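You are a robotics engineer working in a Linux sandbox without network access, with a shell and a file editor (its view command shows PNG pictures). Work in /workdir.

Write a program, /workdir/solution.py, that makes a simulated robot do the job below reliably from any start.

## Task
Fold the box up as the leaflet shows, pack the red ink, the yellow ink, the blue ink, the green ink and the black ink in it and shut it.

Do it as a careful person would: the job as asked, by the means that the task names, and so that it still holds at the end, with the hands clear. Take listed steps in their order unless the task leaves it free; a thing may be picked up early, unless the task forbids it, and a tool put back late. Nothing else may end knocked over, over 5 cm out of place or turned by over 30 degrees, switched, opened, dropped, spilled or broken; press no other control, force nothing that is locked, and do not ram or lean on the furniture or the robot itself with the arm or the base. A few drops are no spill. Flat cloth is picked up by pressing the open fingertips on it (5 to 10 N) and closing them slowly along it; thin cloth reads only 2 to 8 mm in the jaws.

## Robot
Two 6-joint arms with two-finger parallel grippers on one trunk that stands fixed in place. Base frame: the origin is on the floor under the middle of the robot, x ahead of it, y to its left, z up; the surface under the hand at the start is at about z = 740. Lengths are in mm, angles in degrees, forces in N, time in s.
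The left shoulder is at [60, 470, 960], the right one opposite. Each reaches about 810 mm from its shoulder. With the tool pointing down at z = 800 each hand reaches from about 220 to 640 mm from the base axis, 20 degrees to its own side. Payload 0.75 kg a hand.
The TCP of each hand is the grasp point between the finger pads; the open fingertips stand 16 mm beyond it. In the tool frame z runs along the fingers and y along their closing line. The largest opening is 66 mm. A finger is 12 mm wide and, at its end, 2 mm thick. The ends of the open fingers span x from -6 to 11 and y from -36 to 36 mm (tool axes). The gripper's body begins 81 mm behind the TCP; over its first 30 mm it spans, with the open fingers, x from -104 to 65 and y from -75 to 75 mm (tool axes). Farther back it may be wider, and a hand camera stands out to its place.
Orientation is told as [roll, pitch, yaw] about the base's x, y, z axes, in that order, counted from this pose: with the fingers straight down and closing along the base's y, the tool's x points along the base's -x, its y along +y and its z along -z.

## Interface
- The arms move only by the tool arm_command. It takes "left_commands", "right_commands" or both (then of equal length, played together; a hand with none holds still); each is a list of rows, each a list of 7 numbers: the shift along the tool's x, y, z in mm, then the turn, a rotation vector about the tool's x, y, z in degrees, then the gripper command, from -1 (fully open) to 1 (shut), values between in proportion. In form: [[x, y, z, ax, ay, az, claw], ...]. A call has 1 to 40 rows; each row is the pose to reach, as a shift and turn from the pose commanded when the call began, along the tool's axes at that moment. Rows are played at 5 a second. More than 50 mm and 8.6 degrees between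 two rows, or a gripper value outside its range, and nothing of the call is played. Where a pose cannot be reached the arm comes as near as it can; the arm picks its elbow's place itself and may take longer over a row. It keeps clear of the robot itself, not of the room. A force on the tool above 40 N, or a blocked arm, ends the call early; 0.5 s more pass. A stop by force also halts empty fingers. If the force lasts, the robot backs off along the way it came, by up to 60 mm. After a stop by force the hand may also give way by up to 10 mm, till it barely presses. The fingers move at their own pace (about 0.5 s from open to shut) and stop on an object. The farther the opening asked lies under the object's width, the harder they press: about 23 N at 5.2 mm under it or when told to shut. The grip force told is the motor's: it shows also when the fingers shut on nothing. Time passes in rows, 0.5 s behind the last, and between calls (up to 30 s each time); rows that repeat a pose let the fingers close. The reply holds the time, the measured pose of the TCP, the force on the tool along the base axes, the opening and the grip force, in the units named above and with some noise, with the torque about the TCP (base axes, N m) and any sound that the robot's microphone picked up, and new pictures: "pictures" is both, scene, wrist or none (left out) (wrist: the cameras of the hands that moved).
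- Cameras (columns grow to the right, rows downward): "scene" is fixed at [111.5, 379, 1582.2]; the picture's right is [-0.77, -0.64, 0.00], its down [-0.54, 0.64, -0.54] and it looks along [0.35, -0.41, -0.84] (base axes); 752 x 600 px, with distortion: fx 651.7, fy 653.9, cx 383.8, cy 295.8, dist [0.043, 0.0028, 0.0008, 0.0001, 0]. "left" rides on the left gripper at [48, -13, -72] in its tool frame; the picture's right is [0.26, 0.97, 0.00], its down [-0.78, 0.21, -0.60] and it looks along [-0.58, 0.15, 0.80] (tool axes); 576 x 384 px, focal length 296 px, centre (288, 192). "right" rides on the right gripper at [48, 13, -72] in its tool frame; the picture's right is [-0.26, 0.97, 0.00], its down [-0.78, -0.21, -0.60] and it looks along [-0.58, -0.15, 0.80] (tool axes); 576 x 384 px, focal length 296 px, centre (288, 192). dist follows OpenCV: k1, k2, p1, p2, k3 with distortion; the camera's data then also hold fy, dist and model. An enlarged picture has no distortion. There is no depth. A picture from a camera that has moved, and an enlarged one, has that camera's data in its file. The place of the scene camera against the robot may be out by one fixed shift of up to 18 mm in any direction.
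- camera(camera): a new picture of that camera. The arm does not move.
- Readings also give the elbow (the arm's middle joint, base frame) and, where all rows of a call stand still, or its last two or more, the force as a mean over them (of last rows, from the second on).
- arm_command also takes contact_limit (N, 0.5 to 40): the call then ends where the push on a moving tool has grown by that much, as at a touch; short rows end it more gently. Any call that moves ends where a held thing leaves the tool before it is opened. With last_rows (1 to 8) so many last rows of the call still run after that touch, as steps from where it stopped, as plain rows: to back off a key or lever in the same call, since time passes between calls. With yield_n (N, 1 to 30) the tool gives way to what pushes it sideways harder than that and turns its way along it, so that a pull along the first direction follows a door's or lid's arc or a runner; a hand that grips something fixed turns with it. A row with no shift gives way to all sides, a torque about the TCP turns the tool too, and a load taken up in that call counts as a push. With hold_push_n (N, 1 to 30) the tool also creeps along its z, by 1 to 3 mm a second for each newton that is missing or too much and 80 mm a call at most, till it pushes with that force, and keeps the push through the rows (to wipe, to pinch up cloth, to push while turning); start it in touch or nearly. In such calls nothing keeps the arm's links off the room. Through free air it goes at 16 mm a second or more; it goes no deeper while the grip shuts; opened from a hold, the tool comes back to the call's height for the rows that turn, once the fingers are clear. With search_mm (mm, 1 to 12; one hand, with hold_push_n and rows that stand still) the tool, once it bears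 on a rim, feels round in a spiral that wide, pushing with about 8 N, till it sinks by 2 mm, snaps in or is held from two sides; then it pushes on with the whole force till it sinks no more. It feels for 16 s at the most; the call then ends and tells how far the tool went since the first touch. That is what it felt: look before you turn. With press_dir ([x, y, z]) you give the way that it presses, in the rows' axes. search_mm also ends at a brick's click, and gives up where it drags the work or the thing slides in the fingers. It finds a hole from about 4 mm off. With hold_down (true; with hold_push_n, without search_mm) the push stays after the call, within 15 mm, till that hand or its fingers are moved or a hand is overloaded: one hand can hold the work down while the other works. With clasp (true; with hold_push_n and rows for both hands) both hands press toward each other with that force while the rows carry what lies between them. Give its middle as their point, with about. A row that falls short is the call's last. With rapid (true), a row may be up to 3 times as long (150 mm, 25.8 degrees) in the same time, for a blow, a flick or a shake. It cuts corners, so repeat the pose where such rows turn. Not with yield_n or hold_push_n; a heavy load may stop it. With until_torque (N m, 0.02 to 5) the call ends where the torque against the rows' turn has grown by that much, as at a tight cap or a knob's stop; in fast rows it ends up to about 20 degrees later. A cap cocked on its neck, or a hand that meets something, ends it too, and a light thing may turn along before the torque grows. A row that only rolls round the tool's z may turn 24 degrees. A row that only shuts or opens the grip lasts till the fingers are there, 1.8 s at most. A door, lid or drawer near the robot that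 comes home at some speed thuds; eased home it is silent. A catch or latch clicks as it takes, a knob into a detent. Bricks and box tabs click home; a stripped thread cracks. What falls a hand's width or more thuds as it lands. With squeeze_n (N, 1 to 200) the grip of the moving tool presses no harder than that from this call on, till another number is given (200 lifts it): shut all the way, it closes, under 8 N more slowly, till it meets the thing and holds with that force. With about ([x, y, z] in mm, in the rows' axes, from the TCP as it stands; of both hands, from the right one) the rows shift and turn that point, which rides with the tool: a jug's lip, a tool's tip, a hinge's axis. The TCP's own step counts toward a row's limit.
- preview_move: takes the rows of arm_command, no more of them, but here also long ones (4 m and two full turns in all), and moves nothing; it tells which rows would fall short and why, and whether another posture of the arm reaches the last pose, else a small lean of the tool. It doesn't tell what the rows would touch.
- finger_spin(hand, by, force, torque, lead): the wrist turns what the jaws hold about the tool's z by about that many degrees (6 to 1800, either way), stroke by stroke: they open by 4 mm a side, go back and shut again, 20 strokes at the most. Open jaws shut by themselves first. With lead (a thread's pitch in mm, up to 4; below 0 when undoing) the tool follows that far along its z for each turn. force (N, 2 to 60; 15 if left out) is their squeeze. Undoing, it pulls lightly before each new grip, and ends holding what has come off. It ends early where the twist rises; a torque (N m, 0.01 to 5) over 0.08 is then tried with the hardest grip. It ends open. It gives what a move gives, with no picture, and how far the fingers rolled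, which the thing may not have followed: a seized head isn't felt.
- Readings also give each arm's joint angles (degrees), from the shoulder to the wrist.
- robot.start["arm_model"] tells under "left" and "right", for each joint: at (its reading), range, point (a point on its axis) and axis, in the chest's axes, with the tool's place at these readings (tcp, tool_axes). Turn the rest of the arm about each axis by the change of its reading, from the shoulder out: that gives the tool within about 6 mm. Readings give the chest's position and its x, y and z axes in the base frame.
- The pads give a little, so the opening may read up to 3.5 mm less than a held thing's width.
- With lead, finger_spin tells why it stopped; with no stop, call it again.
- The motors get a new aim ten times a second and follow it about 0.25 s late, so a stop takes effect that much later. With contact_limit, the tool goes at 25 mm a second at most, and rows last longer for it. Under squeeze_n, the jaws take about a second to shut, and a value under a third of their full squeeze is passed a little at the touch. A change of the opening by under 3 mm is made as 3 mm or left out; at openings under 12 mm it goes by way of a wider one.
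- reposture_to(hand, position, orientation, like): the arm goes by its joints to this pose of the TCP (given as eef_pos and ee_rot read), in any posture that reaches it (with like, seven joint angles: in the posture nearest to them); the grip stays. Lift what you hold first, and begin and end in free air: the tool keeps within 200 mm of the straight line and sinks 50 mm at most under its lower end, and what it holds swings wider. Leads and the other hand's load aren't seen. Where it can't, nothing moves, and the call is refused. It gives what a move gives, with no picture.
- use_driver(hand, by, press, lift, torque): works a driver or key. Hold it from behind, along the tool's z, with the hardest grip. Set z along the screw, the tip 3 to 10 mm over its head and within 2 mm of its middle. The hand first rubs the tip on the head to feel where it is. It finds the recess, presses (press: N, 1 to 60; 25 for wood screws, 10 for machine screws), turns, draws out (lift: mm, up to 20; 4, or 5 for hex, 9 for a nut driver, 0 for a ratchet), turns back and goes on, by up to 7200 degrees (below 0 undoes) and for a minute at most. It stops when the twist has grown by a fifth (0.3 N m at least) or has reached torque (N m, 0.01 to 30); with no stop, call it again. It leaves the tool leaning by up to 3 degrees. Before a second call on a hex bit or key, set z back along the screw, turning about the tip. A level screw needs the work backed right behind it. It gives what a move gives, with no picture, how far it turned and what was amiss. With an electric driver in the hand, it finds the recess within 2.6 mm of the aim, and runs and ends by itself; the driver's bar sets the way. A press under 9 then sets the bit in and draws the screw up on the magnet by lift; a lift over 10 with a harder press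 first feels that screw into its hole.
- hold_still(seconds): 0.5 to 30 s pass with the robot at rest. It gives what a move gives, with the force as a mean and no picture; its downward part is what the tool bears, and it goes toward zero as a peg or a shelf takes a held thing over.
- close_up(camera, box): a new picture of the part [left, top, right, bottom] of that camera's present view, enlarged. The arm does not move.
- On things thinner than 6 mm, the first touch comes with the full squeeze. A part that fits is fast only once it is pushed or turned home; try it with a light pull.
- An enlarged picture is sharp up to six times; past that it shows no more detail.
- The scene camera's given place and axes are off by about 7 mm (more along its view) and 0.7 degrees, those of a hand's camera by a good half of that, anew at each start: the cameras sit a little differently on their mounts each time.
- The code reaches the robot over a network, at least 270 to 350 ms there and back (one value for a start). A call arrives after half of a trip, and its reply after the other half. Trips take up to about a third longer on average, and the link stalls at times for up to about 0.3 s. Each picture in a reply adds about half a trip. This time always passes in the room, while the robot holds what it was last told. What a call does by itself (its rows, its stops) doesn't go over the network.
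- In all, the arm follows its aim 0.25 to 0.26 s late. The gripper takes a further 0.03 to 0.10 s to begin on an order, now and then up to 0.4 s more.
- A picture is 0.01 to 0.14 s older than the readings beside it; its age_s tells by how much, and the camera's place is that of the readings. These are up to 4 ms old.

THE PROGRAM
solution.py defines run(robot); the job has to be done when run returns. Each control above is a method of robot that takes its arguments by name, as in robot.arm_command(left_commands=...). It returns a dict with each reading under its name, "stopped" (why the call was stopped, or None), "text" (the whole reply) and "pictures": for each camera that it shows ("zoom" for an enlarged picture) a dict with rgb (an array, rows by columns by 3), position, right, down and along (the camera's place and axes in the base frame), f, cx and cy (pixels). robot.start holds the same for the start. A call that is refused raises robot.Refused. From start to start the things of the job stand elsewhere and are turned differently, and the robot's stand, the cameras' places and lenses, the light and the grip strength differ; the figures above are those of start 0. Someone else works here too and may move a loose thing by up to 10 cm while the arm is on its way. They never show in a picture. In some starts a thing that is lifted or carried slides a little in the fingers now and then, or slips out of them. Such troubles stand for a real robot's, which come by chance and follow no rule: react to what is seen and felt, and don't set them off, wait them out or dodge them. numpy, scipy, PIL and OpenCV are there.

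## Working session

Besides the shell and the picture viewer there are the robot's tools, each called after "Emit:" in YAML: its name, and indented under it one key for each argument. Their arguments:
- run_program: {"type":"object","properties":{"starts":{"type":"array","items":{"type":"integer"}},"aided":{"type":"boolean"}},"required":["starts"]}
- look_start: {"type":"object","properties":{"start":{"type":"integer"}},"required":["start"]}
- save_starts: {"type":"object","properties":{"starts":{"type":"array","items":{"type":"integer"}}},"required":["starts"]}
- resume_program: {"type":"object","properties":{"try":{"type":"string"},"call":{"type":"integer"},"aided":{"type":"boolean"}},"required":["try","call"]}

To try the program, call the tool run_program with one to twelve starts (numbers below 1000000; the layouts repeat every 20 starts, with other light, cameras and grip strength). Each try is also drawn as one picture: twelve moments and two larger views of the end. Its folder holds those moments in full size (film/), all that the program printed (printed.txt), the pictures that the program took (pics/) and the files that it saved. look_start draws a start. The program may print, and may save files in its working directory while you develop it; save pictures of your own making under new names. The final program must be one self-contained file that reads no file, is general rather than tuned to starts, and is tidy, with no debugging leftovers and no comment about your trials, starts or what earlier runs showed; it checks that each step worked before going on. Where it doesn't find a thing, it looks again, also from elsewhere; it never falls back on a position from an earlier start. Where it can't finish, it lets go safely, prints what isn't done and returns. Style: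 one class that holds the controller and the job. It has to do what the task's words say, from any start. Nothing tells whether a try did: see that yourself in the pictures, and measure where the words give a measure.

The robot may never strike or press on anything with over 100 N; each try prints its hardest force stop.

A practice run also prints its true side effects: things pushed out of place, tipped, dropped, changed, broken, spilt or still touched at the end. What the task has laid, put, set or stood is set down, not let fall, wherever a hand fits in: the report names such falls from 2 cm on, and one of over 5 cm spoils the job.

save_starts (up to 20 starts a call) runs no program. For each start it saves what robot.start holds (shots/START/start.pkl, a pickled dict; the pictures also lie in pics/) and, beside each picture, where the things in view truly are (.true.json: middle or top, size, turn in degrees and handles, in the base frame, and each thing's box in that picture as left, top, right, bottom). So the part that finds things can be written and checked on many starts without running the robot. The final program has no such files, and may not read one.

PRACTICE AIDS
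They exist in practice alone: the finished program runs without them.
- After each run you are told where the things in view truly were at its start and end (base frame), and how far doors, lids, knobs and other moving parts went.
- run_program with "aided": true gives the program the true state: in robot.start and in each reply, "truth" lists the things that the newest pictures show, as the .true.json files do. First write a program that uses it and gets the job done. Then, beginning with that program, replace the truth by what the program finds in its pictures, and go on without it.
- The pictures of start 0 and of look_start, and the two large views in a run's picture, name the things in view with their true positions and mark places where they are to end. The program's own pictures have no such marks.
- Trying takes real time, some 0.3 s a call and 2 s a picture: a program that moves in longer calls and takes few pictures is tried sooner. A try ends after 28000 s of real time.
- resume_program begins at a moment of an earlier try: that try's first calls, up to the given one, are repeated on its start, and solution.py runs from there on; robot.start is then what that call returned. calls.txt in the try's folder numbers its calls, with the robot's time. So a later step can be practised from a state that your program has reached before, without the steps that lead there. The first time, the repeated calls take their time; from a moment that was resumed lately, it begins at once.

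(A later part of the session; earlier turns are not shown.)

```bash
cd /workdir/dev; ls -la . parts; wc -l parts/* harness.py; cat parts/00_head.py parts/05_blank.py
```

```text
.:
total 196
drwxr-xr-x 3 agent agent  4096 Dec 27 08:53 .
drwxr-xr-x 7 agent agent  4096 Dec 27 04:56 ..
-rw-r--r-- 1 agent agent  1514 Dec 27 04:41 an.py
-rw-r--r-- 1 agent agent  1515 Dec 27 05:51 build.py
-rw-r--r-- 1 agent agent  1808 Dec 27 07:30 con.py
-rw-r--r-- 1 agent agent 48080 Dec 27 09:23 core.py
-rw-r--r-- 1 agent agent   823 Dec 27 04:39 e1.py
-rw-r--r-- 1 agent agent  1099 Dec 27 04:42 e2.py
-rw-r--r-- 1 agent agent  4778 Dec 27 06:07 geom.py
-rw-r--r-- 1 agent agent  5648 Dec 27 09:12 harness.py
-rw-r--r-- 1 agent agent  4141 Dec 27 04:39 lib0.py
-rw-r--r-- 1 agent agent  1913 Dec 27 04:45 model.py
-rw-r--r-- 1 agent agent  1719 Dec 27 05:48 o1.py
-rw-r--r-- 1 agent agent  1297 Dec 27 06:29 o2.py
-rw-r--r-- 1 agent agent  1242 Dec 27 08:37 o3.py
-rw-r--r-- 1 agent agent  1126 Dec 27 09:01 o4.py
-rw-r--r-- 1 agent agent  2672 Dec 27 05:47 opt.py
drwxr-xr-x 2 agent agent  4096 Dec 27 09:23 parts
-rw-r--r-- 1 agent agent   758 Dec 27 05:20 sag.py
-rw-r--r-- 1 agent agent   804 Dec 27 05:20 sag2.py
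-rw-r--r-- 1 agent agent  1649 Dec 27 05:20 sag3.py
-rw-r--r-- 1 agent agent  1406 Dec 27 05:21 sag4.py
-rw-r--r-- 1 agent agent  1012 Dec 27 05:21 sag5.py
-rw-r--r-- 1 agent agent  1057 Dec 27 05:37 top.py
-rw-r--r-- 1 agent agent  2058 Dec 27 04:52 x1.py
-rw-r--r-- 1 agent agent  1669 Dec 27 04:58 x2.py
-rw-r--r-- 1 agent agent  2075 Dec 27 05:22 x3.py
-rw-r--r-- 1 agent agent  1001 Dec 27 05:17 x4.py
-rw-r--r-- 1 agent agent  1158 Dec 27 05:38 x5.py
-rw-r--r-- 1 agent agent   979 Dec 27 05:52 x6.py
-rw-r--r-- 1 agent agent    95 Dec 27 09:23 x7.py
-rw-r--r-- 1 agent agent  1160 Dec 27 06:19 x8.py
-rw-r--r-- 1 agent agent  1483 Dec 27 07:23 x9.py
-rw-r--r-- 1 agent agent   337 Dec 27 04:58 xl.py
-rw-r--r-- 1 agent agent   890 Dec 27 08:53 xlid.py

parts:
total 72
drwxr-xr-x 2 agent agent  4096 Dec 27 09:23 .
drwxr-xr-x 3 agent agent  4096 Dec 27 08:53 ..
-rw-r--r-- 1 agent agent  5146 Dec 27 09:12 00_head.py
-rw-r--r-- 1 agent agent  3430 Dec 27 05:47 05_blank.py
-rw-r--r-- 1 agent agent 10231 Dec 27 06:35 10_arm.py
-rw-r--r-- 1 agent agent  2292 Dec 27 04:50 20_cam.py
-rw-r--r-- 1 agent agent  6465 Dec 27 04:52 30_calib.py
-rw-r--r-- 1 agent agent  9921 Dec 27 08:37 60_fold.py
-rw-r--r-- 1 agent agent  4160 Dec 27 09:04 65_lid.py
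-rw-r--r-- 1 agent agent  3534 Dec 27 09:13 70_pack.py
-rw-r--r-- 1 agent agent  2901 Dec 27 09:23 75_shut.py
  144 parts/00_head.py
   60 parts/05_blank.py
  179 parts/10_arm.py
   44 parts/20_cam.py
  105 parts/30_calib.py
  168 parts/60_fold.py
   75 parts/65_lid.py
   62 parts/70_pack.py
   47 parts/75_shut.py
   82 harness.py
  966 total
"""Folds a roll-end mailer box from its flat blank, packs five ink pots in it and shuts it."""
from collections import namedtuple

import cv2
import numpy as np
from scipy.ndimage import gaussian_filter, map_coordinates
from scipy.optimize import least_squares
from scipy.spatial import cKDTree
from scipy.spatial.transform import Rotation

HANDS = ("left", "right")
UP = np.array([0.0, 0.0, 1.0])

# Arm: link lengths (mm), joint limits and the lag that friction causes in each joint (degrees).
UPPER_ARM = np.array([59.55, 0.0, 300.0])
FOREARM = 300.0
WRIST_TO_TCP = 199.7
JOINT_LOW = np.array([-170.0, -100.0, 16.0, -171.0, -101.0, -171.0])
JOINT_HIGH = np.array([170.0, 68.0, 174.0, 171.0, 122.0, 171.0])
JOINT_SIGN = {"left": np.array([-1, 1, 1, -1, 1, -1]), "right": np.ones(6)}
JOINT_LAG = np.array([0.13, 0.44, 0.3, 0.14, 0.27, 0.13])
JOINT_STIFFNESS = np.array([200.0, 240.0, 300.0, 150.0, 200.0, 20.0])
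FINGERTIP = 16.0
FULL_OPEN = 66.0
# Corners of the last 34 mm of an open finger, from the point between the fingertips.
FINGER = np.array([(x, y, 0.0) for x in (-4.8, 4.8) for y in (33.0, 35.7)] + [(x, y, -34.0) for x in (-16.8, 13.2) for y in (36.2, 45.8)])
CARD = 3.0
POT_RADIUS, POT_HEIGHT = 21.0, 21.0
SETTING_TIME = 7.0

# A pose of the fingertips, with the opening to have there and the force to push with.
Waypoint = namedtuple("Waypoint", "pose opening force", defaults=(None, (0.0, 0.0, 0.0)))


def unit(v):
    v = np.asarray(v, float)
    return v / np.linalg.norm(v)


def turn(axis, degrees):
    """Rotation matrix about an axis (0, 1, 2 or a vector)."""
    x, y, z = np.eye(3)[axis] if np.isscalar(axis) else unit(axis)
    cross = np.array([[0, -z, y], [z, 0, -x], [-y, x, 0]])
    a = np.radians(degrees)
    return np.eye(3) + np.sin(a) * cross + (1 - np.cos(a)) * cross @ cross


def pose(rotation=None, position=(0, 0, 0)):
    m = np.eye(4)
    if rotation is not None:
        m[:3, :3] = rotation
    m[:3, 3] = position
    return m


def shift(x=0.0, y=0.0, z=0.0):
    return pose(None, (x, y, z))


def small_pose(v):
    """Pose from a shift (mm) and a rotation vector (degrees)."""
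    return pose(Rotation.from_rotvec(v[3:6], degrees=True).as_matrix(), v[:3])


def hinge(point, axis, degrees):
    r = turn(axis, degrees)
    return pose(r, np.asarray(point) - r @ point)


def inverse(m):
    return pose(m[:3, :3].T, -m[:3, :3].T @ m[:3, 3])


def apply(m, points):
    return np.asarray(points, float) @ m[:3, :3].T + m[:3, 3]


def rotation_vector(r):
    return Rotation.from_matrix(r[:3, :3]).as_rotvec(degrees=True)


def blend(a, b, s):
    r = Rotation.from_rotvec(s * rotation_vector(inverse(a) @ b), degrees=True).as_matrix()
    return pose(a[:3, :3] @ r, a[:3, 3] + s * (b[:3, 3] - a[:3, 3]))


def aim(position, along, closing):
    """Hand pose from the fingertips' place, the way they point and their closing line."""
    z = unit(along)
    y = unit(np.asarray(closing, float) - z * (z @ closing))
    return pose(np.column_stack([np.cross(y, z), y, z]), position)


def heading(azimuth, dip):
    """Unit vector at an azimuth, pointing down by dip degrees."""
    a, d = np.radians([azimuth, dip])
    return np.array([np.cos(a) * np.cos(d), np.sin(a) * np.cos(d), -np.sin(d)])


def facing(azimuth, dip, roll=0.0):
    """Hand attitude with the fingers along a heading; without roll they close along a level line."""
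    return aim([0, 0, 0], heading(azimuth, dip), heading(azimuth + 90, 0)) @ pose(turn(2, roll))


def scooping(way, lean, tilt, finger, twist=0.0, opening=FULL_OPEN):
    """Hand pose with one open fingertip at the origin, its inner face turned against `way` and up by `lean`."""
    inward = -turn(2, twist) @ [*way, 0.0]
    face = turn(np.cross(inward, UP), lean) @ inward
    along = turn(face, tilt) @ turn(np.cross(inward, UP), lean) @ -UP
    return aim([0, 0, 0], along, face * finger) @ shift(y=finger * opening / 2)


def block(low, high, spacing=8.0):
    """Points that fill a block."""
    axes = [np.linspace(a, b, 2 + int(abs(b - a) / spacing)) for a, b in zip(low, high)]
    return np.stack(np.meshgrid(*axes), -1).reshape(-1, 3)


def hand_shape(opening):
    """Points on the fingers and the body of a hand, from the point between the fingertips."""
    fingers = [(x, side * (opening / 2 + y), -back) for side in (-1, 1) for back in np.arange(0, 76, 4.0)
               for x in np.linspace(-4.8 - 0.34 * back, 4.8 + 0.3 * back, 3 + int(back / 12)) for y in (0.09 * back, 2.7 + 0.31 * back)]
    return np.vstack([fingers, block((-24, -75, -125), (20, 75, -97), 14), block((-22, -opening / 2 - 22, -97), (20, opening / 2 + 22, -75), 14),
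                      block((-107, -24, -152), (-60, 24, -108), 16), block((20, -25, -110), (64, 25, -84), 14), block((-32, -36, -235), (28, 36, -150), 20)])


def yaw_of(m):
    return np.degrees(np.arctan2(m[1, 0], m[0, 0]))


def wrap(degrees):
    return (degrees + 180.0) % 360.0 - 180.0


class GiveUp(Exception):
    """A step cannot be finished."""


class OutOfReach(GiveUp):
    """A planned pose lies outside the arm's range."""


class Stopped(GiveUp):
    """The robot ended a move early."""


# The blank, lying flat. Origin: under the middle of its floor; y runs from the front to the lid.
HALF_OUTLINE = np.array([
    (0, -173.2), (33, -173.2), (34.8, -176.2), (66.3, -176.2), (68, -173.2), (86, -173.2), (89, -126.4), (89, -120.8),
    (93, -120.8), (93, -75.5), (92, -71.5), (92, -69), (95, -69), (95, -128.7), (127.8, -128.7), (138, -109), (138, -69),
    (139.8, -69), (139.8, 69), (138, 69), (138, 104.5), (128, 124.3), (95, 124.3), (95, 69), (91.5, 69), (91.5, 120.9),
    (87.6, 120.9), (87.6, 127), (95, 128.5), (105.5, 136), (117, 150.5), (127.3, 171), (127.3, 232), (87.6, 247),
    (87.6, 254.5), (82.5, 254.5), (70.7, 293.9)])
OUTLINE = np.vstack([HALF_OUTLINE, (HALF_OUTLINE * [-1, 1])[:0:-1]])
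SLOTS = [np.array([(a, -63.6), (b, -63.6), (b, -68.2), (a, -68.2)]) for a, b in ((32, 69), (-69, -32))]


def edge_points(polygons, spacing, shortest=8.0):
    """Points along the polygons' sides, on the card's upper face, and the outward normals there."""
    points, normals = [], []
    for polygon in polygons:
        for a, b in zip(polygon, np.roll(polygon, -1, 0)):
            length = np.linalg.norm(b - a)
            if length >= shortest:
                way = (b - a) / length
                for s in np.linspace(2.5, length - 2.5, max(2, int(length / spacing))):
                    points.append([*(a + way * s), CARD])
                    normals.append([way[1], -way[0], 0.0])
    return np.array(points), np.array(normals)


def mirrored(half):
    return np.vstack([half, (np.array(half) * [-1, 1])[::-1]])


def side_panels(name, s):
    flip = lambda points: (np.array(points, float) * [s, 1])[::s]
    return {
        f"{name} side": ("floor", (91.5 * s, 0), (s, 0), flip([(91.5, -69), (139.8, -69), (139.8, 69), (91.5, 69)])),
        f"{name} front ear": (f"{name} side", (116 * s, -68), (0, -1), flip([(95, -68), (95, -128.7), (127.8, -128.7), (138, -109), (138, -68)])),
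        f"{name} back ear": (f"{name} side", (116 * s, 68), (0, 1), flip([(95, 68), (138, 68), (138, 104.5), (128, 124.3), (95, 124.3)])),
        f"{name} wing": ("lid", (86.7 * s, 200), (s, 0), flip([(86.7, 127), (95, 128.5), (105.5, 136), (117, 150.5), (127.3, 171), (127.3, 232), (86.7, 247)])),
    }


# Each panel: its parent, a point on its crease, the way it extends from there, and its outline.
PANELS = {
    "floor": (None, (0, 0), (1, 0), mirrored([(91.5, -71.5), (91.5, 71.5)])),
    "front wall": ("floor", (0, -71.5), (0, -1), mirrored([(93, -119.6), (93, -71.5)])),
    "wall top": ("front wall", (0, -119.6), (0, -1), mirrored([(89, -126.4), (89, -119.6)])),
    "inner wall": ("wall top", (0, -126.4), (0, -1), mirrored([(33, -173.2), (34.8, -176.2), (66.3, -176.2), (68, -173.2), (86, -173.2), (89, -126.4)])),
    "back wall": ("floor", (0, 71.5), (0, 1), mirrored([(91.5, 71.5), (91.5, 119.5)])),
    "lid": ("back wall", (0, 119.5), (0, 1), mirrored([(86.7, 119.5), (86.7, 253)])),
    "flap": ("lid", (0, 253), (0, 1), mirrored([(82.9, 253), (70.7, 293.9)])),
    **side_panels("near", 1), **side_panels("far", -1)}


def panel_poses(angles):
    """Where each panel lies in the box's frame, for the creases' angles (0 where none is given)."""
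    poses = {"floor": np.eye(4)}
    for name, (parent, point, way, _) in PANELS.items():
        if parent:
            poses[name] = poses[parent] @ hinge([*point, CARD / 2], np.cross([*way, 0], UP), angles.get(name, 0.0))
    return poses
```

```bash
cd /workdir/dev; cat parts/10_arm.py parts/20_cam.py
```

```text
class InkBoxPacker:
    """The controller of both arms and the job."""

    def __init__(self, robot):
        self.robot = robot
        self.reading = robot.start
        chest = np.array(robot.start["chest position"])
        self.shoulder = {h: chest + robot.start["arm_model"][h]["point"][1] for h in HANDS}
        self.offset = {h: np.zeros(6) for h in HANDS}
        self.tool = {h: shift(2.3, 0, FINGERTIP) for h in HANDS}
        self.mount = {h: inverse(self.read_tcp(h)) @ self.camera_pose(robot.start["pictures"][h]) for h in HANDS}
        self.command = {h: self.read_tcp(h) for h in HANDS}
        self.goal = {h: self.read_joints(h) for h in HANDS}
        self.lead = {h: np.zeros(6) for h in HANDS}
        self.force = {h: np.zeros(3) for h in HANDS}
        self.opening = {h: FULL_OPEN for h in HANDS}
        self.scene = {k: v for k, v in robot.start["pictures"]["scene"].items() if k != "rgb"}
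        self.scene_pose = self.camera_pose(self.scene)
        self.box = None

    # ---------------------------------------------------------------- kinematics

    def read_tcp(self, hand):
        r = Rotation.from_euler("xyz", self.reading[hand + "_ee_rot"], degrees=True).as_matrix()
        return pose(r @ np.diag([-1.0, 1.0, -1.0]), self.reading[hand + "_eef_pos"])

    def read_joints(self, hand):
        coarse = np.array(self.reading[hand + "_joint angles"])[[0, 1, 3, 4, 5, 6]] * JOINT_SIGN[hand]
        fine = self.solve_joints(hand, self.read_tcp(hand), coarse)
        return fine if fine is not None and np.abs(fine - coarse).max() < 0.5 else coarse

    def links(self, hand, q):
        """Elbow, wrist and the pose of the TCP for the joint angles q."""
        r = turn(2, q[0]) @ turn(1, q[1])
        elbow = self.shoulder[hand] + r @ UPPER_ARM
        r = r @ turn(1, q[2])
        wrist = elbow + FOREARM * r[:, 2]
        r = r @ turn(2, q[3]) @ turn(1, q[4]) @ turn(2, q[5])
        return elbow, wrist, pose(r, wrist + WRIST_TO_TCP * r[:, 2])

    def solve_joints(self, hand, tcp, near):
        """The joint angles nearest to `near` that give this TCP pose, or None."""
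        w = tcp[:3, 3] - WRIST_TO_TCP * tcp[:3, 2] - self.shoulder[hand]
        span, upper = np.linalg.norm(w), np.linalg.norm(UPPER_ARM)
        if not 60.0 < span < upper + FOREARM:
            return None
        waist = np.degrees(np.arctan2(w[1], w[0]))
        lean = np.arctan2(np.hypot(w[0], w[1]), w[2])
        first = lean - np.arccos((upper**2 + span**2 - FOREARM**2) / (2 * upper * span))
        second = np.degrees(lean + np.arccos((FOREARM**2 + span**2 - upper**2) / (2 * FOREARM * span)))
        first = np.degrees(first - np.arctan2(UPPER_ARM[0], UPPER_ARM[2]))
        r = (turn(2, waist) @ turn(1, second)).T @ tcp[:3, :3]
        wrist = np.degrees([np.arctan2(r[1, 2], r[0, 2]), np.arccos(np.clip(r[2, 2], -1, 1)),
                            np.arctan2(r[2, 1], -r[2, 0])])
        options = [near[3:] + wrap(o - near[3:]) for o in (wrist, wrist * [1, -1, 1] + [180, 0, 180])]
        return np.r_[waist, first, second - first, min(options, key=lambda o: np.abs(o - near[3:]).sum())]

    def hand_at(self, hand, q):
        """True pose of the point between the fingertips for the joint readings q."""
        return self.links(hand, q + self.offset[hand])[2] @ self.tool[hand]

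    def joints_for(self, hand, target, near):
        q = self.solve_joints(hand, target @ inverse(self.tool[hand]), near + self.offset[hand])
        if q is not None:
            q = q - self.offset[hand]
            if np.all(q > JOINT_LOW) and np.all(q < JOINT_HIGH):
                return q
        raise OutOfReach(f"the {hand} hand cannot reach {np.round(target[:3, 3])}")

    def where(self, hand):
        return self.hand_at(hand, self.read_joints(hand))

    def target(self, hand):
        return self.hand_at(hand, self.goal[hand])

    def give(self, hand, q):
        """How far the joints sag under the arm's weight, and how far friction makes them lag (degrees)."""
        elbow, wrist, tcp = self.links(hand, q)
        outward = heading(q[0], 0.0)
        load = outward @ (elbow - self.shoulder[hand] + 0.62 * (wrist - elbow) + 0.1 * (tcp[:3, 3] - wrist)) / 1000.0
        return np.array([0, 0.19 + 3.14 * load, 0.34, 0, 0.07, 0]), JOINT_LAG + [0, 1.87 * max(load, 0.0), 0, 0, 0, 0]

    def strain(self, hand, q, force):
        """How far the joints' aims must lie beyond q for the fingertips to push with this force."""
        elbow, wrist, _ = self.links(hand, q)
        r, axes = np.eye(3), []
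        for axis, angle in zip((2, 1, 1, 2, 1, 2), q):
            axes.append(r[:, axis])
            r = r @ turn(axis, angle)
        levers = (self.hand_at(hand, q)[:3, 3] - np.array([self.shoulder[hand]] * 2 + [elbow] + [wrist] * 3)) / 1000.0
        return np.degrees((np.cross(axes, levers) @ force) / JOINT_STIFFNESS)

    # ---------------------------------------------------------------- motion

    def plan(self, hand, waypoints, step):
        """Rows of (joint angles, opening, force) along straight lines through the waypoints."""
        q, opening, force = self.goal[hand], self.opening[hand], self.force[hand]
        here, rows = self.hand_at(hand, q), []
        for point in waypoints:
            point = point if isinstance(point, Waypoint) else Waypoint(point)
            wider = 0.0 if point.opening is None else point.opening - opening
            harder = np.asarray(point.force, float) - force
            way = inverse(here) @ point.pose
            count = int(np.ceil(max(np.linalg.norm(way[:3, 3]) / step, np.linalg.norm(rotation_vector(way)) / min(5.5, 0.5 * step),
                                    np.linalg.norm(harder) / 6.0, 0.5)))
            for s in np.arange(1, count + 1) / count:
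                q = self.joints_for(hand, blend(here, point.pose, s), q)
                rows.append((q, opening + s * wider, force + s * harder))
            here, (_, opening, force) = point.pose, rows[-1]
        return rows

    def plan_swing(self, hand, target, opening=None):
        """Rows straight through joint space to the target, for long moves in free air."""
        start, end, count = self.goal[hand], self.posture(hand, target), 1
        while True:
            qs = [start + (end - start) * i / count for i in range(count + 1)]
            tcps = [self.links(hand, q)[2] for q in qs]
            ways = [inverse(a) @ b for a, b in zip(tcps, tcps[1:])]
            excess = max(max(np.linalg.norm(w[:3, 3]) / 28.0, np.linalg.norm(rotation_vector(w)) / 6.0) for w in ways)
            excess = max(excess, np.abs(end - start).max() / count / 10.0)
            if excess <= 1.0:
                return [(q, self.opening[hand] if opening is None else opening, np.zeros(3)) for q in qs[1:]]
            count = max(count + 1, int(count * excess))

    def posture(self, hand, target):
        """Joint angles for a pose, with the wrist bent downward."""
        q = self.solve_joints(hand, target @ inverse(self.tool[hand]), np.array([0, 0, 0, 0, 90.0, 0]))
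        if q is None:
            raise OutOfReach(f"the {hand} hand cannot reach {np.round(target[:3, 3])}")
        if q[4] < 0:
            q[3:] = wrap(q[3:] * [1, -1, 1] + [180, 0, 180])
        return self.joints_for(hand, target, q)

    def play(self, plans, **options):
        """Plays planned rows, with each joint aimed ahead by its sag, lag and strain."""
        count = max(len(rows) for rows in plans.values())
        plans = {h: rows + rows[-1:] * (count - len(rows)) for h, rows in plans.items()}
        for first in range(0, count, 40):
            commands = {}
            for hand, rows in plans.items():
                origin, commands[hand + "_commands"] = inverse(self.command[hand]), []
                for q, opening, force in rows[first:first + 40]:
                    sag, lag = self.give(hand, q)
                    aimed = q + self.strain(hand, q, force)
                    change = aimed - self.goal[hand] - self.strain(hand, self.goal[hand], self.force[hand])
                    self.lead[hand] = np.clip(self.lead[hand] + 3.0 * change, -lag, lag)
                    self.goal[hand], self.opening[hand], self.force[hand] = q, opening, force
                    wanted = self.links(hand, aimed + self.lead[hand] - sag)[2]
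                    way = inverse(self.command[hand]) @ wanted
                    length = max(1.0, np.linalg.norm(way[:3, 3]) / 46.0, np.linalg.norm(rotation_vector(way)) / 8.0)
                    self.command[hand] = blend(self.command[hand], wanted, 1.0 / length)
                    row = origin @ self.command[hand]
                    claw = float(np.clip(1.0 - 2.0 * opening / FULL_OPEN, -1.0, 1.0))
                    commands[hand + "_commands"].append([*map(float, row[:3, 3]), *map(float, rotation_vector(row)), claw])
            self.reading = self.robot.arm_command(**commands, **options)
            if self.reading["stopped"] or "short by" in self.reading["text"]:
                raise Stopped(self.reading["stopped"] or "a row fell short")

    def move(self, hand, *waypoints, step=24.0, **options):
        return self.play({hand: self.plan(hand, waypoints, step)}, **options)

    def swing(self, hand, target, opening=None):
        return self.play({hand: self.plan_swing(hand, target, opening)})

    def grip(self, hand, opening, rows=3, **options):
        return self.play({hand: [(self.goal[hand], opening, self.force[hand])] * rows}, **options)

    def wait(self, seconds):
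        self.reading = self.robot.hold_still(seconds=seconds)

    def anchor(self, hand):
        """Sends the arm to its goal as an absolute pose, so that the pose which rows count from is known."""
        q = self.goal[hand] - self.give(hand, self.goal[hand])[0]
        self.command[hand], self.lead[hand] = self.links(hand, q)[2], np.zeros(6)
        angles = Rotation.from_matrix(self.command[hand][:3, :3] @ np.diag([-1.0, 1.0, -1.0])).as_euler("xyz", degrees=True)
        self.reading = self.robot.reposture_to(hand=hand, position=self.command[hand][:3, 3].tolist(), orientation=angles.tolist(),
                                               like=np.insert(q * JOINT_SIGN[hand], 2, 0.0).tolist())

    # ---------------------------------------------------------------- cameras

    @staticmethod
    def camera_pose(picture):
        u, _, v = np.linalg.svd(np.column_stack([picture["right"], picture["down"], picture["along"]]))
        return pose(u @ v, picture["position"])

    @staticmethod
    def project(view, points, camera=None):
        """Pixels and depths of points in a view."""
        p = apply(inverse(view["pose"] if camera is None else camera), points)
        depth = np.maximum(p[..., 2], 1.0)
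        x, y = p[..., 0] / depth, p[..., 1] / depth
        if "dist" in view:
            k1, k2, p1, p2, k3 = view["dist"]
            r = np.minimum(x * x + y * y, 1.0)
            scale = 1 + r * (k1 + r * (k2 + r * k3))
            x, y = x * scale + 2 * p1 * x * y + p2 * (r + 2 * x * x), y * scale + p1 * (r + 2 * y * y) + 2 * p2 * x * y
        return np.stack([view["cx"] + view["f"] * x, view["cy"] + view.get("fy", view["f"]) * y], -1), p[..., 2]

    @staticmethod
    def sample(image, pixels, order=1):
        return map_coordinates(image, [pixels[..., 1] - 0.5, pixels[..., 0] - 0.5], order=order, mode="nearest")

    def hand_view(self, hand):
        """A picture from a hand at rest, with the camera's calibrated pose."""
        self.reading = self.robot.hold_still(seconds=0.5)
        reply = self.robot.camera(camera=hand)
        if hand + "_eef_pos" in reply:
            self.reading = reply
        q = self.read_joints(hand)
        return dict(reply["pictures"][hand], hand=hand, joints=q, opening=self.reading[hand + "_opening"],
                    pose=self.links(hand, q + self.offset[hand])[2] @ self.mount[hand])

    def scene_view(self, points=None):
        """The scene camera's picture, enlarged to the given points if there are any."""
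        if points is None:
            return dict(self.robot.camera(camera="scene")["pictures"]["scene"], pose=self.scene_pose)
        pixels, _ = self.project(self.scene, points, self.scene_pose)
        low = np.clip(pixels.min(0), 0, [700, 550]).astype(int)
        high = np.clip(pixels.max(0), low + 50, [752, 600]).astype(int)
        reply = self.robot.close_up(camera="scene", box=[*map(int, low), *map(int, high)])
        return dict(reply["pictures"]["zoom"], pose=self.scene_pose)
```

```bash
cd /workdir/dev; cat parts/30_calib.py parts/60_fold.py
```

```text
    # ---------------------------------------------------------------- calibration on the flat blank

    @staticmethod
    def prepare(view):
        """Adds the channels that edge searches use to a view."""
        smooth = gaussian_filter(view["rgb"].astype(np.float32), (0.7, 0.7, 0))
        view["red"] = smooth[..., 0]
        view["warmth"] = 300.0 * np.log((smooth[..., 0] + 10) / (smooth[..., 1] + 10))
        dark = cv2.morphologyEx((view["rgb"].max(2) < 62).astype(np.uint8), cv2.MORPH_OPEN, np.ones((9, 9)))
        view["dark"] = cv2.dilate(dark, np.ones((7, 7)))
        return view

    def in_picture(self, view, pixels, depth):
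        rows, columns = view["rgb"].shape[:2]
        return (depth > 20) & np.all((pixels > 3) & (pixels < [columns - 3, rows - 3]), -1)

    def match_outline(self, view, camera, box, reach):
        """Finds the blank's edges within `reach` pixels of where they are expected."""
        points, normals = edge_points([OUTLINE] + SLOTS, 5.0)
        pixels, depth = self.project(view, apply(box, points), camera)
        along = self.project(view, apply(box, points + np.cross(UP, normals)), camera)[0] - pixels
        out = along[:, ::-1] * [-1, 1] / np.maximum(np.linalg.norm(along, axis=1, keepdims=True), 1e-6)
        steps = np.arange(-reach, reach + 0.1, 0.25)
        probes = pixels[:, None] + out[:, None] * steps[:, None]
        image = view["red"] if reach < 6 else view["warmth"]
        drop = self.sample(image, probes - 0.7 * out[:, None]) - self.sample(image, probes + 0.7 * out[:, None])
        drop[self.sample(view["dark"], probes, 0) > 0] = 0
        best = drop.argmax(1)
        seen = self.in_picture(view, pixels, depth) & (self.sample(view["dark"], pixels, 0) == 0)
        found = seen & (drop.max(1) > 8) & (best > 0) & (best < len(steps) - 1)
        return points[found], (pixels + out * steps[best][:, None])[found], out[found], seen.sum()

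    def edge_errors(self, view, camera, box, match):
        points, pixels, out, _ = match
        return ((self.project(view, apply(box, points), camera)[0] - pixels) * out).sum(1)

    def fit_camera(self, view, box, search=0.0):
        """The camera pose at which the flat blank looks as in the view, and the share of its edges that agree."""
        camera = view["pose"]
        if search:
            points, normals = edge_points([OUTLINE], 8.0, 20.0)
            inner, outer = apply(box, points - 7 * normals), apply(box, points + 7 * normals)
            warmth = gaussian_filter(view["warmth"], 3.0)

            def contrast(trial):
                (a, depth), (b, _) = self.project(view, inner, trial), self.project(view, outer, trial)
                ok = self.in_picture(view, a, depth) & self.in_picture(view, b, depth)
                ok &= (self.sample(view["dark"], a, 0) == 0) & (self.sample(view["dark"], b, 0) == 0)
                return np.clip(self.sample(warmth, a[ok]) - self.sample(warmth, b[ok]), -80, 80).sum()

            grid = np.arange(-search, search + 0.1, 2.0)
            camera = max((camera @ small_pose([0, 0, 0, a, b, c]) for a in grid for b in grid for c in grid[::2]), key=contrast)
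        for reach in (16, 12, 8, 8, 5, 3, 2):
            match = self.match_outline(view, camera, box, reach)
            fit = least_squares(lambda x: np.r_[self.edge_errors(view, camera @ small_pose(x), box, match), x / [10, 10, 10, 3, 3, 3]],
                                np.zeros(6), loss="cauchy", f_scale=max(0.5, reach / 5))
            camera = camera @ small_pose(fit.x)
        good = np.abs(fit.fun[:-6]) < 1.0
        return camera, tuple(part[good] for part in match[:3]) + (match[3],), good.sum() / max(match[3], 60)

    def fit_fingers(self, hand, views):
        """The camera's pose in the fingertips' frame, from the open fingers' silhouette."""
        image = np.max([v["rgb"] for v in views], axis=(0, 3)).astype(np.float32)
        image = cv2.resize(image, None, fx=4, fy=4, interpolation=cv2.INTER_CUBIC)
        low, high = cv2.erode(image, np.ones((25, 25))), cv2.dilate(image, np.ones((25, 25)))
        finger = ((image < np.where(high - low > 50, (low + high) / 2, 85)) & (low < 70)).astype(np.uint8)
        distance = (cv2.distanceTransform(1 - finger, cv2.DIST_L2, 0) - cv2.distanceTransform(finger, cv2.DIST_L2, 0)) / 4
        points = []
        for side in (-1, 1):
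            for back in np.linspace(1, 20, 10):
                points += [(4.78 + 0.246 * back, side * (35.68 + 0.296 * back), -back),
                           (-4.78 - 0.353 * back, side * (33 + 0.095 * back), -back)]
            points += [(x, side * 33, 0) for x in np.linspace(-3.8, 3.8, 10)]
        camera, x = inverse(self.tool[hand]) @ self.mount[hand], np.zeros(3)
        for scale in (10, 3, 0.5):
            x = least_squares(lambda v: self.sample(distance, 4 * self.project(views[0], points, shift(*v) @ camera)[0]),
                              x, loss="soft_l1", f_scale=scale).x
        return shift(*x) @ camera

    def solve_calibration(self):
        """Joint offsets, camera mounts and the blank's poses that explain all calibration views."""
        count = 1 + max(v["lay"] for v in self.calibration_views)
        lays = self.lays[:count]

        def unpack(x):
            arms = {h: (x[12 * i:12 * i + 6], self.nominal_mount[h] @ small_pose(x[12 * i + 6:12 * i + 12])) for i, h in enumerate(HANDS)}
            return arms, [lay @ small_pose([p[0], p[1], x[24] + 740.0 - lay[2, 3], 0, 0, p[2]]) for lay, p in zip(lays, x[25:].reshape(-1, 3))]

        def errors(x):
            arms, boxes = unpack(x)
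            parts = []
            for view in self.calibration_views:
                offset, mount = arms[view["hand"]]
                camera = self.links(view["hand"], view["joints"] + offset)[2] @ mount
                parts.append(0.15 * self.edge_errors(view, camera, boxes[view["lay"]], view["match"]))
            return np.concatenate(parts + [x / spread])

        spread = np.r_[np.tile([1, 1.5, 1.5, 3, 3, 4, 1, 1, 1, 0.5, 0.5, 0.5], 2), 1.0, np.tile([25, 25, 4], count)]
        fit = least_squares(errors, np.zeros(len(spread)), method="lm")
        arms, self.lays[:count] = unpack(fit.x)
        for hand, (offset, mount) in arms.items():
            self.offset[hand], self.mount[hand] = offset, mount
            self.tool[hand] = mount @ inverse(self.camera_on_tips[hand])
        return np.sqrt(np.mean(fit.fun[:-len(spread)] ** 2)) / 0.15, fit.x

    # ---------------------------------------------------------------- holding and sliding the box

    def at(self, local, opening=None, force=(0.0, 0.0, 0.0)):
        """A waypoint from a pose and a force in the box's frame."""
        return Waypoint(self.box @ local, opening, self.box[:3, :3] @ force)

    def within_reach(self, hand, target):
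        """The pose, drawn toward the shoulder as far as the arm needs it to be."""
        wrist = apply(target @ inverse(self.tool[hand]), [0, 0, -WRIST_TO_TCP]) - self.shoulder[hand]
        excess = np.hypot(*wrist[:2]) - np.sqrt(max(592.0**2 - wrist[2] ** 2, 1.0))
        return shift(*(-max(excess, 0.0) * unit(wrist[:2]))) @ target

    def raised(self, hand, target, height):
        """The pose lifted to a height over the table."""
        lift = self.box[2, 3] + height - target[2, 3]
        return self.within_reach(hand, shift(z=lift) @ target) if lift > 0 else target

    def rise(self, hand, height):
        return Waypoint(self.raised(hand, self.target(hand), height))

    def travel(self, hand, target, opening=None, height=120.0):
        """Takes a hand up, over and down to a pose."""
        if self.target(hand)[2, 3] < self.box[2, 3] + height - 10:
            self.move(hand, self.rise(hand, height))
        self.swing(hand, self.raised(hand, target, height), opening)
        if self.box[2, 3] + height > target[2, 3] + 1:
            self.move(hand, target)

    def hold(self, hand, spot, attitude, force=20.0):
        """Presses the shut fingertips on a flat part of the box."""
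        self.travel(hand, self.box @ shift(*spot, 25) @ attitude, 0.0)
        touch = shift(*spot, CARD + 2) @ attitude
        self.move(hand, self.at(touch), self.at(touch, force=(0, 0, -force)), step=8)

    def let_go(self, hand, height=120.0):
        self.move(hand, self.target(hand), self.rise(hand, 30), self.rise(hand, height))

    def slide(self, hands, goal):
        """Drags the box to a pose with the hands that hold it down."""
        spots = {h: apply(inverse(self.box), self.where(h)[:3, 3]) for h in hands}
        lag = {h: np.zeros(3) for h in hands}
        for _ in range(3):
            plans = {}
            for hand in hands:
                here, force = self.target(hand), self.force[hand]
                end = np.r_[(apply(goal, spots[hand]) + lag[hand])[:2], here[2, 3]]
                pull = 5.0 * unit(end - here[:3, 3] + 1e-6)
                plans[hand] = [Waypoint(pose(here[:3, :3], p), None, force + pull) for p in np.linspace(here[:3, 3], end, 11)[1:]]
                plans[hand].append(Waypoint(plans[hand][-1].pose, None, force))
            self.play({h: self.plan(h, plans[h], 40.0) for h in hands})
            short = {h: (apply(goal, spots[h]) - self.where(h)[:3, 3]) * [1, 1, 0] for h in hands}
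            if max(np.linalg.norm(v) for v in short.values()) < 4.0:
                break
            lag = {h: np.clip(lag[h] + short[h], -12, 12) for h in hands}
        self.box = shift(*-np.mean(list(short.values()), 0)) @ goal

    def bring(self, x, y):
        """Drags the box with both hands to this place, with its front to the left."""
        goal = pose(turn(2, 180), [x, y, self.box[2, 3]])
        for _ in range(3):
            way = inverse(self.box) @ goal
            if np.linalg.norm(way[:2, 3]) < 8.0 and abs(yaw_of(way)) < 3.0:
                return
            self.hold("left", (0, -150), facing(80, 58, 0), 11)
            self.hold("right", (0, 130), facing(285, 55, 0), 11)
            self.slide(HANDS, goal)
            self.let_go("right")
            self.let_go("left")
            self.find_box()

    # ---------------------------------------------------------------- folding

    def crease_frame(self, name, station):
        """A frame on a crease: x along the flat panel, z the way it rises; in the box's frame."""
        parent, point, way, _ = PANELS[name]
        origin = np.where(np.abs(way) > 0, point, station)
        return pose(np.column_stack([[*way, 0], np.cross(UP, [*way, 0]), UP]), [*origin, 0])

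    def scoop(self, hand, name, station, width, attitude, top, pry=26.0, opening=FULL_OPEN, under=True, setting=SETTING_TIME, sway=0.0):
        """Pries a flat panel off the table with one finger, bends it past its place and lets the crease set."""
        frame, lever = self.crease_frame(name, station), 2.0 + 150.0 / width

        def point(x, z, push=0.0, lift=0.0):
            leaning = turn(frame[:3, 1], sway * np.clip((z - 60.0) / 25.0, 0, 1))
            return self.at(pose(leaning, apply(frame, [x, 0, z])) @ attitude, opening, frame[:3, :3] @ [-push, 0, lift])

        def arc(radius, angle, inward=0.0, onward=0.0):
            c, s = np.cos(np.radians(angle)), np.sin(np.radians(angle))
            return point(radius * c, low + radius * s, inward * c + onward * s, onward * c - inward * s)

        self.travel(hand, point(width + (14 if under else 42), 50).pose, opening)
        self.find_box()
        self.move(hand, *([] if under else [point(width + 36, 28)]), point(width + 9, 8), point(width + 9, 0, lift=-2), step=9)
        low = (inverse(self.box) @ self.where(hand) @ inverse(attitude))[2, 3]
        self.trace(hand, "down", frame, attitude)
        self.move(hand, point(width + 9, low, 2, -3), point(width - 1, low, 4, -3), point(width - 1, low, 13, -3), step=3)
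        self.trace(hand, "in", frame, attitude)
        self.move(hand, *[arc(width - 1, a, 13, min(lever, 0.5 * a)) for a in np.linspace(0, pry, int(pry / 2.2))], step=6)
        self.trace(hand, "pried", frame, attitude)
        self.wait(1.5 if under else SETTING_TIME)
        self.trace(hand, "held", frame, attitude)
        if not under:
            self.move(hand, *[arc(width - 2, a) for a in np.linspace(pry, 45, 5)], point(width + 15, 40), point(width + 30, 70), step=14)
            self.trace(hand, "away", frame, attitude)
            return
        self.move(hand, arc(width, pry - 2), arc(width + 10, pry - 6), point(width + 8, 8), point(width + 8, low + 1), step=9)
        self.trace(hand, "popped", frame, attitude)
        self.move(hand, point(width - 4, low + 1, 1), point(width - 5, low + 1, 4), step=5)
        self.trace(hand, "under", frame, attitude)
        radius = width - 15
        self.move(hand, *[arc(np.interp(a, [0, 50], [width - 6, radius]), a, np.interp(a, [30, 70, 105, 130], [5, 0, 0, 4]), lever * np.interp(a, [70, 130], [1, 1.6]))
                          for a in np.linspace(7, top, int(top / 7))], step=12)
        self.trace(hand, "top", frame, attitude)
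        self.wait(setting)
        self.trace(hand, "set", frame, attitude)
        self.move(hand, *[arc(radius, a) for a in np.linspace(top, 90, 5)], point(0.8 * radius, radius + 4), point(0.9 * radius, radius + 37), step=14)
        self.trace(hand, "away", frame, attitude)

    def fold_ear(self, side, end, finger, top=140.0):
        """Sweeps an ear round into the box with a fingertip of the right hand, low down, and lets the crease set."""
        name = "near" if side > 0 else "far"
        ear = f"{name} {'back' if end > 0 else 'front'} ear"
        opening = 34.0

        def point(angle, push=0.0, gap=0.0, lift=0.0):
            panel = panel_poses({name + " side": np.interp(angle, [0, 70], [82, 76]), ear: angle})[ear]
            facing_panel = panel_poses({name + " side": 80.0, ear: np.clip(angle, 15, 125)})[ear]
            attitude = pose(facing_panel[:3, :3]) @ aim([0, 0, 0], [-side, 0, 0.1], [0, 0, finger]) @ shift(y=finger * opening / 2)
            tip = apply(panel, [side * 104.0, end * 112.0, -gap - 1.0])
            return self.at(shift(*tip + lift * UP) @ attitude, opening, push * panel[:3, 2])

        self.travel("right", point(0, gap=16, lift=55).pose, opening, 110)
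        self.find_box()
        self.move("right", point(0, gap=16, lift=50), point(0, gap=12), point(0, gap=2), *[point(a, 3) for a in np.linspace(10, 40, 4)], step=10)
        self.trace("right", "40")
        self.move("right", *[point(a, 3) for a in np.linspace(50, 90, 5)], step=12)
        self.trace("right", "90")
        self.move("right", *[point(a, 3) for a in np.linspace(100, top, 5)], step=12)
        self.trace("right", "ear")
        self.wait(SETTING_TIME)
        self.move("right", *[point(a) for a in np.linspace(top - 15, 85, 4)], point(85, gap=14), point(85, gap=14, lift=60), step=16)
        self.trace("right", "away")

    def straddle(self, y, z, opening, lean=0.0, force=(0.0, 0.0, 0.0)):
        """A waypoint for the left hand astride the front wall, from the place of its inner fingertip."""
        return self.at(shift(48, y, z) @ scooping((0, -1), lean, 0, -1, 0, opening) @ shift(y=opening), opening, force)

    def jaws(self, wall, top, inner, lean, opening, push, gap=0.0):
        """A waypoint with the left hand's inner fingertip on the inner wall, for the three creases' angles."""
        panel = panel_poses({"front wall": wall, "wall top": top, "inner wall": inner})["inner wall"]
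        return self.straddle(*apply(panel, [0, -157.0, -gap])[1:], opening, lean, push * panel[:3, 2])

    def nudge_side(self, side):
        """Pushes a side upright, so that it comes to rest as high as its crease lets it."""
        attitude = scooping((side, 0), 12, 0, -1)
        self.travel("right", self.box @ shift(side * 128, 0, 36) @ attitude, FULL_OPEN)
        self.move("right", self.at(shift(side * 91, 0, 36) @ attitude, None, (-3 * side, 0, 0)), step=8)
        self.trace("right", "nudged")
        self.wait(2)
        self.move("right", self.at(shift(side * 115, 0, 36) @ attitude), self.rise("right", 110), step=12)
        self.trace("right", "away")

    def lean_on(self, hand, force):
        self.move(hand, Waypoint(self.target(hand), None, self.box[:3, :3] @ force))

    def stand_by(self):
        self.travel("right", self.box @ shift(40, 140, 150) @ facing(270, 65, 0), height=130)
```

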